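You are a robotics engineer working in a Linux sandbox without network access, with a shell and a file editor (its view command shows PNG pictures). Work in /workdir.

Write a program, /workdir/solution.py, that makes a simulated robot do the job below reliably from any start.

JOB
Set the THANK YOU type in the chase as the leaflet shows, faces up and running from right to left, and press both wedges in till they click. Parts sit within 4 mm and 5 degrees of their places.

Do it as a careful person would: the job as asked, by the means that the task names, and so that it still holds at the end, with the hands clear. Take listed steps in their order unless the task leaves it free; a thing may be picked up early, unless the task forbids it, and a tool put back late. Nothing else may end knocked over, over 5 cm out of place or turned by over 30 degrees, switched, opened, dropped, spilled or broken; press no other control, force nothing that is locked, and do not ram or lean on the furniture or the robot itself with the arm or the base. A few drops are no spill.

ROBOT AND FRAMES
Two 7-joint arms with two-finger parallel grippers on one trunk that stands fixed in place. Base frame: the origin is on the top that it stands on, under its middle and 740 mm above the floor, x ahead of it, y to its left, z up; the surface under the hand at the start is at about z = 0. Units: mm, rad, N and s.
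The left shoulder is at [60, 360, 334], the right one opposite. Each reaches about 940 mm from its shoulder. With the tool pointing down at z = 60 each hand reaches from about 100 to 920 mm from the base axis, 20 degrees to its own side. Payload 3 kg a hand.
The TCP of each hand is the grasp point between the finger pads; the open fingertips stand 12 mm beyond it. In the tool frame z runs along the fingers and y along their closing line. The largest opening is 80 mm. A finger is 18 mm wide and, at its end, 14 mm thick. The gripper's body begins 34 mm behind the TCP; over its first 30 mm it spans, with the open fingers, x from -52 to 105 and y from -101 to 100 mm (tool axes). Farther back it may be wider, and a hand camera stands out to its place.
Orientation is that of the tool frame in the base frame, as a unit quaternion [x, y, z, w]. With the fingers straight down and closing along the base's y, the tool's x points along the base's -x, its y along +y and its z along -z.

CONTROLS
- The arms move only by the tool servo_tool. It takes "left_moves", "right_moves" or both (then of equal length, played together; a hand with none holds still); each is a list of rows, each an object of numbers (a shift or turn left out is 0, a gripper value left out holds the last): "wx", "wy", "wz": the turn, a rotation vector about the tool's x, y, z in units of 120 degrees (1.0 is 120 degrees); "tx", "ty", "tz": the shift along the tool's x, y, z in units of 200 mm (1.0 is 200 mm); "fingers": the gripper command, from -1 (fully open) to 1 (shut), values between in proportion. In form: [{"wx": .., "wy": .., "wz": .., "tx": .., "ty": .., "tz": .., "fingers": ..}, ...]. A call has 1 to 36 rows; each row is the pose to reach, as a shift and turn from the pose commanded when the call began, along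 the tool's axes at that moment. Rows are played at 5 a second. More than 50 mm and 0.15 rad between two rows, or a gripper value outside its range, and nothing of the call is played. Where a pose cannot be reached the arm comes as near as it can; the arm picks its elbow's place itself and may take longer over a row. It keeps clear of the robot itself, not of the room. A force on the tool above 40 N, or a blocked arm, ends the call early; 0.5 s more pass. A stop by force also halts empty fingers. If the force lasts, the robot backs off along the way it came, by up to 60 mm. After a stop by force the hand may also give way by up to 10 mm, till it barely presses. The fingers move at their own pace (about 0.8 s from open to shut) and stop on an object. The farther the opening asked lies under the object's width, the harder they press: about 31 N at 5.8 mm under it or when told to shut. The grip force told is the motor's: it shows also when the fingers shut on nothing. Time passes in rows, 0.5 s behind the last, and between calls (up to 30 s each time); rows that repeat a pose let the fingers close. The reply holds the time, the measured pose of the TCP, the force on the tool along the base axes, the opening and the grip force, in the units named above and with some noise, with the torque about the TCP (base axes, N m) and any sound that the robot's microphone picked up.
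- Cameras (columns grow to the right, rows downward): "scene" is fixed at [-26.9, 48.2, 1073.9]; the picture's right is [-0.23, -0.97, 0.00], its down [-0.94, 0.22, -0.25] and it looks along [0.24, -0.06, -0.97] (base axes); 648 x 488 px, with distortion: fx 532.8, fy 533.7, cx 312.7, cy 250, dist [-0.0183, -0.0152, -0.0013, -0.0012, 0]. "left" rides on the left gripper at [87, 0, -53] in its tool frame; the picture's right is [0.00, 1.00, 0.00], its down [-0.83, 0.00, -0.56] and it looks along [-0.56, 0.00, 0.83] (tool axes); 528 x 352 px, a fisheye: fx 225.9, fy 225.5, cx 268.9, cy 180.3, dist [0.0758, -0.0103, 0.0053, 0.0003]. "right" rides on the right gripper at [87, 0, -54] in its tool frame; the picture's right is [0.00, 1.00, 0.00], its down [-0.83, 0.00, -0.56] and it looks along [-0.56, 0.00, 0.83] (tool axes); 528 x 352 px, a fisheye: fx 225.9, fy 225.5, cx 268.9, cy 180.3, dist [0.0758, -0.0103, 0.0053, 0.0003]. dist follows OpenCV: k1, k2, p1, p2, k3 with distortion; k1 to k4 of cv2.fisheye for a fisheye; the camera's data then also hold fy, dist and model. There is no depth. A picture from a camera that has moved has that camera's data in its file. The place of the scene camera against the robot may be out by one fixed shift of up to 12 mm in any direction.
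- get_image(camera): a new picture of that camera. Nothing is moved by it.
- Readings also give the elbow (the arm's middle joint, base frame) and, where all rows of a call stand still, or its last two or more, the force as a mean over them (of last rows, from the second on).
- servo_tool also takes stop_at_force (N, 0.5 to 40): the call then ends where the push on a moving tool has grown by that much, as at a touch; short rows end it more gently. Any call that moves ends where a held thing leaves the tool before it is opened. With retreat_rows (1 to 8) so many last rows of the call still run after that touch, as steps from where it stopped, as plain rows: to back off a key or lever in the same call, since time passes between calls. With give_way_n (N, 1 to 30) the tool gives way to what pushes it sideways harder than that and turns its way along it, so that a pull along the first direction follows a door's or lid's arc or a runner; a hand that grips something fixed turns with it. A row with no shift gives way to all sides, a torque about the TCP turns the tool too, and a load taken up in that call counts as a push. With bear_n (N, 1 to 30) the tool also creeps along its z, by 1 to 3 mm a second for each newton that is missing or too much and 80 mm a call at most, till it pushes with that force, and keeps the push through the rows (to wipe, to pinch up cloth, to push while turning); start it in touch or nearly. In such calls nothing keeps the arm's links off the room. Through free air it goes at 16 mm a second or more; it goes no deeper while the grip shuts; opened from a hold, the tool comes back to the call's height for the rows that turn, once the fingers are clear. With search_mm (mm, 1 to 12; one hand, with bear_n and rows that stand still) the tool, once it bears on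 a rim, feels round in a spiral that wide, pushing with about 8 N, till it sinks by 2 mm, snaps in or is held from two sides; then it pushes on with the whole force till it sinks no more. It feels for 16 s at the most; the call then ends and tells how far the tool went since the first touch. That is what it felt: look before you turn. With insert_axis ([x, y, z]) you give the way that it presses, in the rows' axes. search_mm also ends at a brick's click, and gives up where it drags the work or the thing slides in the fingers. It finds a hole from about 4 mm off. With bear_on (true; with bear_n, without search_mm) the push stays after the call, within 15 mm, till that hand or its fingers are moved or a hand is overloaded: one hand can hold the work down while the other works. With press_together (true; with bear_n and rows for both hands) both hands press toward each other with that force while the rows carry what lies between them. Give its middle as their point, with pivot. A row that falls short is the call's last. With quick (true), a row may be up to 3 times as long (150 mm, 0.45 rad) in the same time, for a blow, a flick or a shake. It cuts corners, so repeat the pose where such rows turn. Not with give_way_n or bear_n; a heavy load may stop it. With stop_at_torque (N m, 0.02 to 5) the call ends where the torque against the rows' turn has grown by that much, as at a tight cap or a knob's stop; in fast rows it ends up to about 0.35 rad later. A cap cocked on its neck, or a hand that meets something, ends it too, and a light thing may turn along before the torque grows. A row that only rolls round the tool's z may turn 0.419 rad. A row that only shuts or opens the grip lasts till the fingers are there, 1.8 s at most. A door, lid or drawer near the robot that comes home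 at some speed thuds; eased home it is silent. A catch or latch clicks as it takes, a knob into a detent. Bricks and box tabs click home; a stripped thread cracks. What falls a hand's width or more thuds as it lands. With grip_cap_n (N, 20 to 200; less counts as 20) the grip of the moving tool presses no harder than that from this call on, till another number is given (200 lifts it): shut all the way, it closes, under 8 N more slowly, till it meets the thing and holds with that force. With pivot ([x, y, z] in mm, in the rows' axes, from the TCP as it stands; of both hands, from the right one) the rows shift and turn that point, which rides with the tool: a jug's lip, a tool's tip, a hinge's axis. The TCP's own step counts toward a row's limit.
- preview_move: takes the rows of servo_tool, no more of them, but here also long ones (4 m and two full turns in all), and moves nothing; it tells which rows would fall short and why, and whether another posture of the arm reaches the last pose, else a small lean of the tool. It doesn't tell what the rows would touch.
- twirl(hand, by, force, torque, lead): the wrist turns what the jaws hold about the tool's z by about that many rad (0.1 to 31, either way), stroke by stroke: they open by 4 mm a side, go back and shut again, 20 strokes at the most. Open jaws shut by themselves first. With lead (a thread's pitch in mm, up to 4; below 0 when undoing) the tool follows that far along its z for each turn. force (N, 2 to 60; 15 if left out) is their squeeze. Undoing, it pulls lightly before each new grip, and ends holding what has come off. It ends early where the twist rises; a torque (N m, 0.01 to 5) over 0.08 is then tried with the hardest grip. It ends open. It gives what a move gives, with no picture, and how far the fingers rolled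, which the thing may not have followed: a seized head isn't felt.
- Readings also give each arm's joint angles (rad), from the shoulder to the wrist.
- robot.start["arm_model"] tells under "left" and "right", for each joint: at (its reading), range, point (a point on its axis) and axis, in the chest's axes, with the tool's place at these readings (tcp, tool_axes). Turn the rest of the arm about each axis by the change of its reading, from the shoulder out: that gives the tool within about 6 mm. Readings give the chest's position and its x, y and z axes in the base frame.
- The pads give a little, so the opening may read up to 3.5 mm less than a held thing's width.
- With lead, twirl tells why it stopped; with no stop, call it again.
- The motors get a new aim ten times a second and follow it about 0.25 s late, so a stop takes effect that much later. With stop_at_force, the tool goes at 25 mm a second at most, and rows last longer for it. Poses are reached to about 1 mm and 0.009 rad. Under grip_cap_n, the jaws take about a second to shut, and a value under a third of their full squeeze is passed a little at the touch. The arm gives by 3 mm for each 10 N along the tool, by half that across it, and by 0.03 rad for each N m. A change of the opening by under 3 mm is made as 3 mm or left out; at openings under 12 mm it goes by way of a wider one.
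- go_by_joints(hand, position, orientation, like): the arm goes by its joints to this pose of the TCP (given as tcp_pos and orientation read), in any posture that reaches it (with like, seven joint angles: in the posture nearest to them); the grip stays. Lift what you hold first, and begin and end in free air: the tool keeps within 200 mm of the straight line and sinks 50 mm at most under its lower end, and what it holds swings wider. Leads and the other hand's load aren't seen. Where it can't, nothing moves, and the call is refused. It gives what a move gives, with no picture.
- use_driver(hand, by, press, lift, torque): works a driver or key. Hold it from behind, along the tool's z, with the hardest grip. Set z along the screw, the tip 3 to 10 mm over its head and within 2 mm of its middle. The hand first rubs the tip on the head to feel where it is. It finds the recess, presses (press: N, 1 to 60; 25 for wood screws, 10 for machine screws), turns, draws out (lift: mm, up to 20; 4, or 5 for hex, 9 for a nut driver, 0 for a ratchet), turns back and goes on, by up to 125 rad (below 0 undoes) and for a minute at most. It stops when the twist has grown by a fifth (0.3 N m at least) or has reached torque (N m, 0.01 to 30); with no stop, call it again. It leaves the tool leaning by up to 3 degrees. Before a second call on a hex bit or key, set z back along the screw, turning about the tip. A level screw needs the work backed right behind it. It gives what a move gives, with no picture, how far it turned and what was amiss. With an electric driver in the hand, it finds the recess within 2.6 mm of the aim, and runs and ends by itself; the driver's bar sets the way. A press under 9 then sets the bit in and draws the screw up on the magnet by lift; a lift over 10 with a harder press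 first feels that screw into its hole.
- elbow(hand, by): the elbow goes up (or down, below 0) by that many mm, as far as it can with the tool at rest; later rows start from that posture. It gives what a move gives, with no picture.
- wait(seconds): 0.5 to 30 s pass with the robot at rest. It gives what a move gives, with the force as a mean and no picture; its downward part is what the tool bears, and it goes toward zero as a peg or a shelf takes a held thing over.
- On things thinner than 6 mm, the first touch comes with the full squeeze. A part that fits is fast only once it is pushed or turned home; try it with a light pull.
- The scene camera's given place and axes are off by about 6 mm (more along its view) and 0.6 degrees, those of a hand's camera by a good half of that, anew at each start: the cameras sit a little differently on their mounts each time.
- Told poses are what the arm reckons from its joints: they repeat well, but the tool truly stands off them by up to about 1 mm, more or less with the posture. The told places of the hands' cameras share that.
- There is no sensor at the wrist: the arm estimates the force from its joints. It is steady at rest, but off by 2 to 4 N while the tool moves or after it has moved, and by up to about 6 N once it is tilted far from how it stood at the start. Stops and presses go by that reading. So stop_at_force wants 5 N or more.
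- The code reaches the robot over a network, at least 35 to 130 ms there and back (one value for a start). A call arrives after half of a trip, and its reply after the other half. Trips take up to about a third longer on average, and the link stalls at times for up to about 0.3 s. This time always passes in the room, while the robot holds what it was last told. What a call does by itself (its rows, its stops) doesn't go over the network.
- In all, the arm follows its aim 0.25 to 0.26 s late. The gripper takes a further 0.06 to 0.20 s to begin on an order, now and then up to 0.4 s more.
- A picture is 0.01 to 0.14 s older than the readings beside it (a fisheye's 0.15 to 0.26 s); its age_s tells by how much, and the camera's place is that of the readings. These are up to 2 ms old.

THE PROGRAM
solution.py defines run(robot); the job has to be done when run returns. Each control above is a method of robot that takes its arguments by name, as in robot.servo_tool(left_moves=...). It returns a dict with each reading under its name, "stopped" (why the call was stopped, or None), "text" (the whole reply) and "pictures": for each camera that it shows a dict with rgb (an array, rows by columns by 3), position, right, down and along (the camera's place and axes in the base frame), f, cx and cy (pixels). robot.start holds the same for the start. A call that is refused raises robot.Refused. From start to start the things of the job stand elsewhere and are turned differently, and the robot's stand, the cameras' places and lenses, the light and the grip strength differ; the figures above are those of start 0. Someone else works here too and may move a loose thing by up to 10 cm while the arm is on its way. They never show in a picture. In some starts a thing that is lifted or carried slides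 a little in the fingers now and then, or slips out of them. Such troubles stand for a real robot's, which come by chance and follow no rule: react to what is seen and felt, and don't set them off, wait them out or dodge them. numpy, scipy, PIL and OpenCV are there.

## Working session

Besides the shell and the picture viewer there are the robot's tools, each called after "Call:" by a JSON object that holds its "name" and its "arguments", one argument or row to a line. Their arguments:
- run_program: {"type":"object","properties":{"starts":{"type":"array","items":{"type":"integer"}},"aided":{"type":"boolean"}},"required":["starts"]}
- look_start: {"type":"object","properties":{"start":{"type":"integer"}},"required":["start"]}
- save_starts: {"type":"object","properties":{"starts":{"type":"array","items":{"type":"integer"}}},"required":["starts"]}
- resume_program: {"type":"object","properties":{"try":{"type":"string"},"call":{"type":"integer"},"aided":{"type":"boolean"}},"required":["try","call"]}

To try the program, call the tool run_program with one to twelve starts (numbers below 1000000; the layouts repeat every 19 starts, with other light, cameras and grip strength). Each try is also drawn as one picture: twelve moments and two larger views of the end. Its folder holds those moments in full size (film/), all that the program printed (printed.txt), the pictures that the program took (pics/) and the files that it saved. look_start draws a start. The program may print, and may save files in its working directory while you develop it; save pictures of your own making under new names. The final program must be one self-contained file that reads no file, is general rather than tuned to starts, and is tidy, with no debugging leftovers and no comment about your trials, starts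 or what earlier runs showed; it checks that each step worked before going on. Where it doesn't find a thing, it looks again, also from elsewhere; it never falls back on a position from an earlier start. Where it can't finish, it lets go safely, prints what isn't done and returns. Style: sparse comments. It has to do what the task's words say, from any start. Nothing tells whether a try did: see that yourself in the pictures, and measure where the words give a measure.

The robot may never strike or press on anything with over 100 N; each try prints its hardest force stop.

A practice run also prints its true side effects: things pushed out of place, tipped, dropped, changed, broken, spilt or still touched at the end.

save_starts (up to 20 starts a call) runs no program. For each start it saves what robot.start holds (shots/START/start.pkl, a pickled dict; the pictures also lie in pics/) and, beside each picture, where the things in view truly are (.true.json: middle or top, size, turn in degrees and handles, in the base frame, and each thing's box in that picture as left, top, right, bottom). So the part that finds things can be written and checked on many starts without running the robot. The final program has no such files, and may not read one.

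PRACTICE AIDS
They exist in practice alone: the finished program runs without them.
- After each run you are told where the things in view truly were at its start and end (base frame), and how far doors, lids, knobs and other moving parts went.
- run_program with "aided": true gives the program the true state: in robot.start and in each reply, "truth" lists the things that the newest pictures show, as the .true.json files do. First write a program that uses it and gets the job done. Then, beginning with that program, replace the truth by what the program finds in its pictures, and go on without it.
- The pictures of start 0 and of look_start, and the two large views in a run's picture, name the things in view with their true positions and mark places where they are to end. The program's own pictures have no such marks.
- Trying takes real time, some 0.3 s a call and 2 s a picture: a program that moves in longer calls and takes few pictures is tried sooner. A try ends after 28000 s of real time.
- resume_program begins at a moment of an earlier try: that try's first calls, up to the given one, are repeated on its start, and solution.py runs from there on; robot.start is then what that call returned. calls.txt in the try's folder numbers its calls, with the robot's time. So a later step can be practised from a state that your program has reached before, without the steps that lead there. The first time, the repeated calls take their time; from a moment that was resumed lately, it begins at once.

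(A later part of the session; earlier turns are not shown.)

```bash
cd /workdir; sed -n 401,830p dev/p4_job.py; cat dev/p9_debug.py
```

```text
    def plan_rolling(self, bar, boxes):
        """The fingertips bear on the bar's top close to its edge, and follow it round as it tips."""
        if not self.on_mat(bar.pose.p + [[20, 0, 0], [-20, 0, 0]]).any():
            return 12, None
        along = unit(bar.pose.R[:, 1] * [1, 1, 0])
        arc = [turn(Z, -angle)[:2, :2] @ (-4.5, 15) for angle in range(0, 61, 10)]
        options = []
        for way, flip in product((np.cross(along, Z), np.cross(Z, along)), (1, -1)):
            R = np.array([flip * way, np.cross(-Z, flip * way), -Z]).T
            edge = bar.pose.p * [1, 1, 0] + 7.5 * way
            tools = [Pose(edge + (x + 9) * way + (z + TIP) * Z, R) for x, z in arc]
            if min(self.clearance(tool, 40, boxes) for tool in (tools[0], tools[-1])) > 3:
                options += [(0.6 * (arm is not self.arm), (arm, tools)) for arm in self.arms]
        return cheapest(options, lambda arm, tools: (arm.effort(tools[0] + 50 * Z, tools[0], tools[-1]), (arm, tools)))

    def plan_resting(self, arm, shape, hold, down, but):
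        """A free place for a part in this hold, from which its next step can be taken."""
        boxes = self.boxes(but)
        lean = np.degrees(np.arctan2(hold.R[:, 2] @ np.cross(hold.R[:, 1], down), hold.R[:, 2] @ down))
        skin = box_skin(shape.boxes[0], 14)
        spots = self.resting_spots()
        turning = sorted(((cost, h) for cost, h, below in moving_holds(shape, down)
                          if below @ down == 0 and floor_gap(shape, h, down) > 0), key=lambda pair: pair[0])
        options = []
        for yaw in range(0, 360, 45):
            R = pointing_down(0 * Z, yaw, lean).R @ hold.R.T
            points = spots[:, None] + skin @ R.T + rest_height(shape, R) * Z
            room = box_gap(points, boxes).min(1) * (self.on_mat(points).all(1) | (spots[:, 2] > 0))
            for spot, gap, post in zip(spots, room, box_gap(points, POST).min(1)):
                if gap > 20 and post > 50:
                    pose = Pose(spot + rest_height(shape, R) * Z, R)
                    inward = -unit(spot - arm.shoulder * [1, 1, 0]) @ (R @ hold.R)[:, 2]
                    cramped = max(0, 330 - np.linalg.norm((spot - arm.shoulder)[:2])) / 100
                    options.append((max(0, 45 - gap) / 12 + max(0, 125 - post) / 30 + cramped + inward + 1 + spot[2] / BOARD, (pose,)))

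        def onward(part):
            if not turns_needed(shape, down):
                return self.plan_setting(part, boxes, setting_holds(shape)[:2])[0]
            if shape is BAR:
                return self.plan_rolling(part, boxes)[0]
            return cheapest([(cost, (a, part, h, boxes)) for cost, h in turning[:8] for a in self.arms], self.pick_cost, 9, 2)[0]

        def price(pose):
            tool = pose @ hold
            if self.clearance(tool, width_of(shape, hold) + 14, boxes) < 4:
                return np.inf, None
            cost = arm.effort(standoff(tool, load_of(shape, hold)), tool) + misgiving(tool, self.rests, 35)
            if cost < 8:
                cost += max(0, onward(Part(shape, pose)) - 2.5)
            return cost, pose

        return cheapest(sorted(options, key=lambda o: o[0])[:200], price, 12, 1.2)

    def plan_moving(self, part, limit=16):
        boxes, known = self.boxes(part), {}

        def price(arm, hold, down):
            cost, opening = self.pick_cost(arm, part, hold, boxes)
            if cost > 12:
                return np.inf, None
            key = arm, tuple(down), round(hold.R[:, 0] @ down, 2), round(hold.p @ down / 2)
            if key not in known:
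                known[key] = self.plan_resting(arm, part.shape, hold, down, part) + (hold,)
            rest_cost, rest, other = known[key]
            if not rest:
                return np.inf, None
            return cost + rest_cost, (arm, hold, opening, Pose(rest.p, rest.R @ other.R @ hold.R.T))

        return cheapest([(cost, (arm, hold, down)) for cost, hold, down in moving_holds(part.shape, underside(part.pose.R))
                         for arm in self.arms], price, limit, 4)

    # handling

    def pick(self, part, arm, hold, opening):
        shape, load = part.shape, load_of(part.shape, hold)
        tool = part.pose @ hold
        self.go(arm, standoff(tool, load), [tool])
        views, cover = [self.look()], self.tall + self.boxes(part)
        seen = best_fit(shape, slid(shape, part.pose), views, cover, FLAT)
        print('      pre-grasp', seen.pose.offset_from(part.pose)[[0, 1, 5]], '%.2f %.2f' % (seen.share, seen.sharp))  # DEBUG
        if not seen.sure:
            seen = Part(shape, part.pose, views, cover)
        if not seen.sure and seen.share < 0.5:
            self.veto('the %s is not where it was' % shape.name)
        self.failed.append(tool)
        tool = seen.pose @ hold
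        arm.move(standoff(tool, load), hold=2, opening=opening)
        arm.move(tool + 20 * way_out(tool), tool, step=(5, 2.2), stop_at_force=8)
        if arm.reply['stopped']: print('      approach', arm.pose.p - tool.p, tool.R[:, 2].round(2), opening, arm.opening, arm.force, arm.reply['text'][:300])  # DEBUG
        if np.linalg.norm(arm.pose.p - tool.p) > 2.5:
            raise Setback('the fingers met something on the way to the %s' % shape.name)
        hold = seen.pose.inv() @ arm.pose
        arm.grip(0)
        if abs(arm.opening + 1.2 - width_of(shape, hold)) > (1.7 if shape is BAR else 5):
            arm.grip(opening)
            raise Setback('the grip on the %s is %.1f mm wide' % (shape.name, arm.opening))
        self.loose.remove(part)
        self.dropped.discard(shape)
        if seen.is_level() and abs(seen.pose.p[2] - rest_height(shape, seen.pose.R) - BOARD) < 2 and not self.is_over_chase(seen):
            self.on_boards.append(seen.pose.p[:2])
        self.carried, self.origin = Part(shape, hold.inv()), seen.pose
        self.grip_width, arm.hull = arm.opening, np.vstack([HAND_HULL, load])
        self.back_out()
        self.check_grip()

    def check_grip(self):
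        if self.arm.opening < self.grip_width - 4:
            raise Setback('the %s slipped out' % self.carried.shape.name)

    def measure_hold(self, view):
        """Refits the carried part; returns whether the view shows it squarely in the fingers."""
        self.check_grip()
        shape, tool = self.carried.shape, view.tool
        first = tool @ self.carried.pose
        doubt = (1.5 if shape is BAR else 0.5, 0.3, 3, 0.3, 2, 0.3)
        tries = [Part(shape, fit(shape, first + drop * tool.R[:, 2], [view], (), (9, 6, 4, 3, 2, 1.5), doubt, tool.R),
                      [view]) for drop in (0, 5)]
        seen = Part(shape.body, tries[int(tries[1].merit > 1.3 * abs(tries[0].merit))].pose, [view])
        print('      in hand', (tool.inv() @ seen.pose).offset_from(self.carried.pose), '%.2f %.2f' % (seen.share, seen.sharp))  # DEBUG
        if seen.share < (0.45 if shape.plain else 0.75):
            return False
        self.carried.pose = tool.inv() @ seen.pose
        return True

    def release(self, gap):
        """Lets go and backs out; returns the part as it should now lie."""
        arm, part = self.arm, Part(self.carried.shape, self.arm.pose @ self.carried.pose)
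        self.check_grip()
        arm.grip(self.grip_width + 1.2 + 2 * gap)
        self.carried, arm.hull = None, HAND_HULL
        self.back_out()
        return part

    def back_out(self):
        arm, tries = self.arm, 0
        while arm.pose(arm.hull)[:, 2].min() < CARRY - 6:
            tool, tries = arm.aim, tries + 1
            if tries > 3:
                raise Setback('the hand does not come clear')
            arm.move(tool + 20 * way_out(tool), standoff(tool, arm.hull) + 4 * way_out(tool), step=(5.5, 16))
        if not self.carried and arm.opening < 75:
            arm.grip(80)

    def put_down(self, rest):
        arm, shape, hold = self.arm, self.carried.shape, self.carried.pose.inv()
        tool = rest @ hold
        self.rests.append(tool)
        self.go(arm, standoff(tool, load_of(shape, hold)), [tool])
        self.measure_hold(self.look())
        tool = rest @ self.carried.pose.inv()
        arm.move(tool + 14 * way_out(tool), tool + -0.7 * Z, step=(5, 2), stop_at_force=7)
        print('      put down', arm.pose.p - tool.p, arm.reply['stopped'])  # DEBUG
        self.loose.append(self.release(6))

    def seat(self, index):
        arm, shape, hold = self.arm, self.carried.shape, self.carried.pose.inv()
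        tool = self.chase @ SLOTS[index][1] @ hold
        first = self.chase @ seating(index, hold)[0][0] @ hold
        self.go(arm, standoff(tool, load_of(shape, hold)), [first, tool])
        self.check_grip()
        arm.move(first + 8 * Z, step=10)
        view = self.look()
        if not self.measure_hold(view):
            self.veto('the %s lies askew in the fingers' % shape.name)
        hold = self.carried.pose.inv()
        chase = self.check_chase(view, placed(shape, view.tool @ self.carried.pose))
        strokes, felt, clicks = seating(index, hold), np.zeros(3), arm.clicks
        for stroke in strokes:
            tools = [chase @ (pose + felt) @ hold for pose in stroke]
            if not arm.move(*tools, step=2.2, stop_at_force=8):
                short = (arm.pose.p - tools[-1].p) @ chase.R
                print('      touch', strokes.index(stroke), short)  # DEBUG
                if np.linalg.norm(short) > 5:
                    break
                felt += 0, short[1], short[2] + 0.5 * (short[2] > 0.5)
        self.check_grip()
        end = chase @ strokes[-1][-1] @ hold
        short = (arm.pose.p - end.p) @ chase.R
        print('      seat', short, arm.reply['stopped'], arm.force)  # DEBUG
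        if shape is WEDGE and short[2] < 12:
            arm.bear(28, **({'search_mm': 4} if short[2] > 5 else {}))
            short = (arm.pose.p - end.p) @ chase.R
            print('      pressed', short, arm.reply['stopped'], arm.force)  # DEBUG
            if arm.clicks > clicks:
                self.clicked.add(index)
        if short[2] > 3.5:
            raise Setback('the %s did not go down into its place' % shape.name)
        self.release(3)
        view = self.look()
        chase = self.refit_chase([view], placed(shape, self.chase @ SLOTS[index][1]))
        if not chase or not self.sits(index, [view], chase):
            self.dropped.add(shape)
            raise Setback('the %s is not seen to sit in its place' % shape.name)
        self.seated.add(index)
        self.failed, self.rests, self.vetoes = [], [], set()

    def point_at(self, tip):
        """Brings the shut fingers over a point of the chase; returns the pose in which their tips are at it."""
        tools = [self.chase @ pointing_down(tip + TIP * Z, yaw) for yaw in (0, 180)]
        _, choice = cheapest([(0, pair) for pair in product(self.arms, tools)],
                             lambda arm, tool: (arm.effort(tool + 45 * Z, tool), (arm, tool)))
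        if not choice:
            raise Setback('the fingers do not reach that place in the chase')
        arm, tool = choice
        self.go(arm, tool + 45 * Z, [tool])
        before = self.chase
        self.check_chase(self.look())
        arm.grip(0)
        return self.chase @ before.inv() @ tool

    def press(self, index):
        """Presses a wedge that stands in its place home."""
        tool = self.point_at(SLOTS[index][1](17 * Z))
        arm, clicks = self.arm, self.arm.clicks
        arm.move(tool + 18 * Z, tool, step=(5, 1.5), stop_at_force=6)
        arm.bear(30)
        if arm.clicks == clicks:
            arm.move(arm.aim + -14 * Z, step=1, hold=3)
        if arm.clicks == clicks:
            raise Setback('the wedge did not click')
        self.clicked.add(index)
        self.back_out()

    def plan_nudging(self, bar, index):
        """The fingertips' way in the chase that pushes a bar home: off the rim by its end, or up against the type."""
        shape, slot = SLOTS[index]
        pose = self.chase.inv() @ bar.pose
        axis, (x, y, z) = pose.R[:, 1] * np.sign(pose.R[1, 1]), pose.p - slot.p
        if shape is not BAR or abs(pose.R[2, 2]) < 0.9 or abs(y) > 16 or z > 9:
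            return None
        if abs(x) < 14 and abs(axis[0]) < 0.09 and 0.03 < abs(axis[2]) < 0.12 and z > 3:
            return [(pose.p[0] - 2, y + np.sign(axis[2]) * 99, RIM + 5), (pose.p[0] - 2, np.sign(axis[2]) * 90.5, RIM + 5)]
        if -34 < x < 0 and abs(axis[0]) < 0.25 and z < 3 and slot.p[0] > 0:
            return [(pose.p[0] - 24, 0, FLOOR + 6), (slot.p[0] - 18, 0, FLOOR + 6)]

    def nudge(self, bar, first, last):
        tool = self.point_at(np.array(first))
        pushed = tool + self.chase.R @ np.subtract(last, first)
        self.arm.move(tool + (RIM + 19 - first[2]) * Z, tool, pushed, step=(5, 2.2, 1.6), stop_at_force=9)
        self.back_out()
        self.loose.remove(bar)
        self.audited = False

    def sits(self, index, views, chase, strict=False):
        """Whether the views show a place's part in it; before the wedges are in, it may still lie a little loose."""
        shape, slot = SLOTS[index]
        cover = placed(CHASE, chase) + [b for i in self.seated - {index} for b in placed(SLOTS[i][0], chase @ SLOTS[i][1])]
        proud = 6 if shape is WEDGE and not strict else 0
        starts = [slot] + [slot + proud * Z] * bool(proud)
        if shape is BAR:
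            starts += [slot + -4 * X] + [Pose(slot.p + (-1, 3 * end, 6), turn(X, 4.4 * end)) for end in (-1, 1)]
        seen = best_fit(shape, [chase @ pose for pose in starts], views, cover, (5, 5, 1 + proud, 1.5, 1.5, 5))
        error = (chase.inv() @ seen.pose).offset_from(slot)
        print('      sits', shape.name, error, '%.2f %.2f %.2f' % (seen.share, seen.sharp, seen.like))  # DEBUG
        limits = (3.5, 3.5, 3, 4.5, 4.5, 4.5) if strict else (6.5, 4, 3 + 2 * proud, 6, 6, 6)
        return seen.share > 0.3 and seen.sharp > 0.25 and (np.abs(error) < limits).all()

    def audit(self):
        """Looks the chase over: what has fallen into it, and whether all that was set still sits in its place."""
        arm = self.arms[1]
        stations = [(arm, pointing_down(self.chase((x, y, 105)), yaw, lean))
                    for x, y, yaw, lean in ((20, -45, 0, 20), (20, 45, 0, 20), (0, 20, 90, 15), (-40, 0, 170, 10))]
        views = self.look_from(stations)
        if len(views) < 2:
            raise Setback('the chase could not be looked over')
        self.chase = find_chase_again(views, self.chase)
        chase = self.refit_chase(views)
        if not chase:
            raise Setback('the chase was not found again')
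        complete = len(self.clicked) == 2
        for index in range(min(max(self.seated, default=-1) + 2, len(SLOTS))):
            if self.sits(index, views, chase, complete):
                self.seated.add(index)
            elif index in self.seated:
                self.seated.remove(index)
                self.clicked.discard(index)
                self.dropped.add(SLOTS[index][0])
        self.loose = [part for part in self.loose if not any(part.overlaps(other) for other in self.in_chase())]
        self.update(views, self.chase.p, 150)
        self.audited = True
        report(self, 'audit')  # DEBUG

    def roll_over(self, bar, arm, tools):
        """Tips a bar from its narrow side onto its wide one."""
        boxes = self.boxes(bar)
        self.go(arm, tools[0] + 50 * Z, tools[:1])
        views = [self.look()]
        seen = best_fit(BAR, [bar.pose], views, self.tall + boxes, FLAT)
        if seen.share < 0.5:
            self.veto('the bar is not where it was')
        shift = (seen.pose.p - bar.pose.p) * [1, 1, 0] * (seen.share >= 0.5)
        print('      roll', shift)  # DEBUG
        arm.grip(40)
        arm.move(tools[0] + shift + 8 * Z, *[tool + shift for tool in tools], step=[5] + [1.6] * len(tools), stop_at_force=22)
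        self.back_out()
        bar.pose = bar.pose + 4 * unit(tools[-1].p - tools[0].p) * [1, 1, 0]

    def advance(self, index):
        """Brings the part for a place one step nearer to it."""
        strays = [part for part in self.loose if self.is_over_chase(part)]
        part = self.inspect(min(strays, key=lambda p: p.pose.p @ (1, -0.2, -3))) if strays else self.fetch(SLOTS[index][0])
        if not part:
            return
        shape, boxes = part.shape, self.boxes(part)
        upright = not turns_needed(shape, underside(part.pose.R))
        nudging = shape is BAR and len(strays) == 1 and self.plan_nudging(part, index)
        if nudging:
            return self.nudge(part, *nudging)
        if shape is BAR and not upright:
            rolling = self.plan_rolling(part, boxes)[1]
            if rolling:
                return self.roll_over(part, *rolling)
        due = upright and shape is SLOTS[index][0] and len(strays) < 2
        cost, setting = self.plan_setting(part, boxes, setting_holds(shape)) if due else (14, None)
        awkward = not setting or cost > 4 and not self.rests
        moving = self.plan_moving(part, cost + 2.5 if setting else 22)[1] if awkward else None
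        print('   ', shape.name, 'set %.1f' % cost, 'move' if moving else '')  # DEBUG
        if moving:
            self.pick(part, *moving[:3])
            self.put_down(moving[3])
        elif setting:
            part.pose = setting[3]
            self.pick(part, *setting[:3])
            self.seat(index)
        else:
            self.make_room(part)

    def make_room(self, part):
        others = sorted((p for p in self.loose if p is not part), key=lambda p: box_gap(part.pose.p, p.boxes()))
        for other in others[:3]:
            other = self.inspect(other) if box_gap(part.pose.p, other.boxes()) < 70 else None
            moving = other and self.plan_moving(other)[1]
            if moving:
                self.pick(other, *moving[:3])
                return self.put_down(moving[3])
        self.failed, self.rests = [], []
        raise Setback('there is no way to take the %s' % part.shape.name)

    def recover(self):
        """Gets the hand clear and empty after a setback, and looks for what it has lost."""
        arm, place = self.arm, self.arm.pose.p
        lost = self.carried and arm.opening < self.grip_width - 4
        if lost:
            self.dropped.add(self.carried.shape)
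            self.carried, arm.hull = None, HAND_HULL
        if np.linalg.norm((place - self.chase.p)[:2]) < 170:
            self.audited = False
        self.back_out()
        if lost:
            self.look_round(place)
        elif self.carried:
            shape, hold = self.carried.shape, self.carried.pose.inv()
            rest = self.plan_resting(arm, shape, hold, underside((arm.pose @ self.carried.pose).R), None)[1]
            self.put_down(rest or self.origin)

    def prepare(self):
        if RESUME: return resume(self)  # DEBUG
        for arm in self.arms:
            arm.move(Pose((400, arm.pose.p[1], 330), arm.pose.R))
        self.find_fixtures()
        for arm in self.arms[::-1]:
            self.calibrate(arm)
        self.survey()

    def step(self):
        """Does the next thing that is due; returns False when there is none."""
        if self.chase is None or self.mat is None:
            self.prepare()
        unpressed = [i for i in self.seated - self.clicked if SLOTS[i][0] is WEDGE]
        if not self.audited:
            self.audit()
        elif unpressed:
            self.press(unpressed[0])
        elif len(self.seated) < len(SLOTS):
            self.advance(min(set(range(len(SLOTS))) - self.seated))
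        else:
            self.audit()
            return len(self.seated) < len(SLOTS)
        return True

    def run(self):
        setbacks, troubled = 0, False
        for _ in range(120):
            try:
                if troubled and self.mat:
                    self.recover()
                troubled = False
                if setbacks > 12 or not self.step():
                    break
            except (Setback, self.robot.Refused) as setback:
                print('Setback:', setback)
                setbacks, troubled = setbacks + 1, True
                if setbacks > 16:
                    break
        self.withdraw()
        for index, (shape, _) in enumerate(SLOTS):
            if index not in self.seated:
                print('Not done: the %s is not set.' % shape.name)
            elif shape is WEDGE and index not in self.clicked:
                print('Not done: a wedge has not clicked.')

    def withdraw(self):
        """Sets down whatever is still in the hand and takes both arms clear."""
        try:
            if self.carried:
                self.arm.move(self.arm.aim + -self.arm.aim.p[2] * Z, step=10, stop_at_force=7)
                self.grip_width = self.arm.opening
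                self.release(6)
            for arm in self.arms:
                arm.park()
        except (Setback, self.robot.Refused) as setback:
            print('The arms are not parked:', setback)


def run(robot):
    job = Job(robot)
    try:
        job.run()
    finally:
        finish(job)  # DEBUG


import pickle
np.set_printoptions(precision=1, suppress=True, linewidth=200)
LOG, TRUTH, T0 = [], {}, time.process_time()
_print = print
def print(*a):
    line = ' '.join(map(str, a))
    with open('trace.txt', 'a') as f: f.write('[%d] %s\n' % (len(LOG), line))
    if not line.startswith(('  ', 'Not done', 'other p', 'refused')): _print('[%d]' % len(LOG), line[:160])
def record(job, view, reply):
    if len(LOG) > 330: raise SystemError('too long')
    pic = dict(view.picture); pic['rgb'] = cv2.imencode('.jpg', pic['rgb'], [cv2.IMWRITE_JPEG_QUALITY, 97, cv2.IMWRITE_JPEG_SAMPLING_FACTOR, 0x111111])[1]
    a = job.arm; t = lambda P: P and (P.p, P.R)
    LOG.append(dict(side=a.side, pic=pic, truth=reply.get('truth') or [], tool=t(a.pose), q=a.q, opening=a.opening, mount=t(a.mount), chase=t(job.chase),
        tall=[(t(p), h) for p, h in job.tall], loose=[(p.shape.name, t(p.pose)) for p in job.loose], seated={i: t(SLOTS[i][1]) for i in job.seated},
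        carried=job.carried and (job.carried.shape.name, t(job.carried.pose))))
def report(job, what, part=None, n=0):
    if part:
        T = [t for l in LOG[-n:] for t in l['truth']]; text = ''
        if T:
            t = min(T, key=lambda t: np.linalg.norm(part.pose.p - t['centre']))
            text = '| true %s %s yaw %d tilt %d' % (t['name'], part.pose.p - t['centre'], t['yaw'], t['tilt'])
        R = part.pose.R
        print('    seen', part.shape.name, part.pose.p, 'yaw %d tilt %d' % (np.degrees(np.arctan2(-R[1, 1], -R[0, 1])), angle_between(R[:, 2], Z)), '%.2f %.2f' % (part.share, part.sharp),
              'rival %.2f' % (part.rivals[0].merit / part.merit) if part.rivals else '', n, text)
    else:
        print('  ' + what, sorted(job.seated), ' '.join('%s(%d,%d)' % (p.shape.name, *p.pose.p[:2]) for p in job.loose))
def finish(job):
    pickle.dump(LOG, open('log.pkl', 'wb'))
    print('end: seated %d clicked %d time %d cpu %d' % (len(job.seated), len(job.clicked), job.arm.reply['time'], time.process_time() - T0))
def resume(job):
    P = lambda t: Pose(*t)
    job.chase, job.tall = P(RESUME['chase']), [(P(p), np.array(h)) for p, h in RESUME['tall']]
    job.seated = set(RESUME['seated'])
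    for a in job.arms: a.mount = P(RESUME[a.side])
    job.arm = job.arms[RESUME['side'] == 'right']
    job.back_out()
    job.survey()
```

```bash
cd /workdir; cat dev/sim.py; cat dev/ed.py; ls runs | tail -30; nproc; free -g
```

```text
exec(open('dev/rl.py').read())
class Rb: pass
def mkjob(run,n):
    """job state as at picture n"""
    log=rlog(run); l=log[n-1]
    rb=Rb(); rb.start=pickle.load(open('shots/2/start.pkl','rb')); job=Job(rb)
    job.chase=Pose(*l['chase']); job.tall=[(Pose(*p),h) for p,h in l['tall']]; job.seated=set(l['seated'])
    job.loose=[Part(SH[nm],Pose(*p)) for nm,p in l['loose']]
    first=next(i for i,x in enumerate(log) if x['loose'])
    views=[V(x) for x in log[max(0,first-14):first]]
    grid, green = plan_view(views, job.chase.p, 320, 0, slice(MAT, None), job.tall)
    job.mat = grid, ndimage.minimum_filter(ndimage.gaussian_filter(green, 1.5), 3) > 0.5
    job.on_boards=[np.array(p[0][:2]) for nm,p in log[first]['loose'] if abs(p[0][2]-19.5)<2 and nm in [SLOTS[i][0].name for i in job.seated]]
    for a in job.arms:
        a.q=PARKED.copy()
        if a.side==l['side']: job.arm=a; a.q=l['q']
        a.pose=a.aim=a.tool(a.q)
    return job,log
def sub(path, old, new, n=1):
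    s=open(path).read(); assert s.count(old)>=1, old; assert n!=1 or s.count(old)==1, ('multi',old); open(path,'w').write(s.replace(old,new))
H,A,S,V,J='dev/p0_head.py','dev/p1_arm.py','dev/p2_shapes.py','dev/p3_vision.py','dev/p4_job.py'
028_start21
028_start22
028_start23
028_start24
028_start26
028_start28
028_start31
028_start33
028_start34
028_start35
028_start36
028_start37
029_start23
030_start23
031_start23
032_start23
033_start19
033_start39
033_start40
033_start41
033_start42
033_start43
033_start45
033_start46
033_start47
033_start48
033_start49
033_start50
034_start47
035_start42
2
               total        used        free      shared  buff/cache   available
Mem:               3           0           3           0           0           3
Swap:              0           0           0
```

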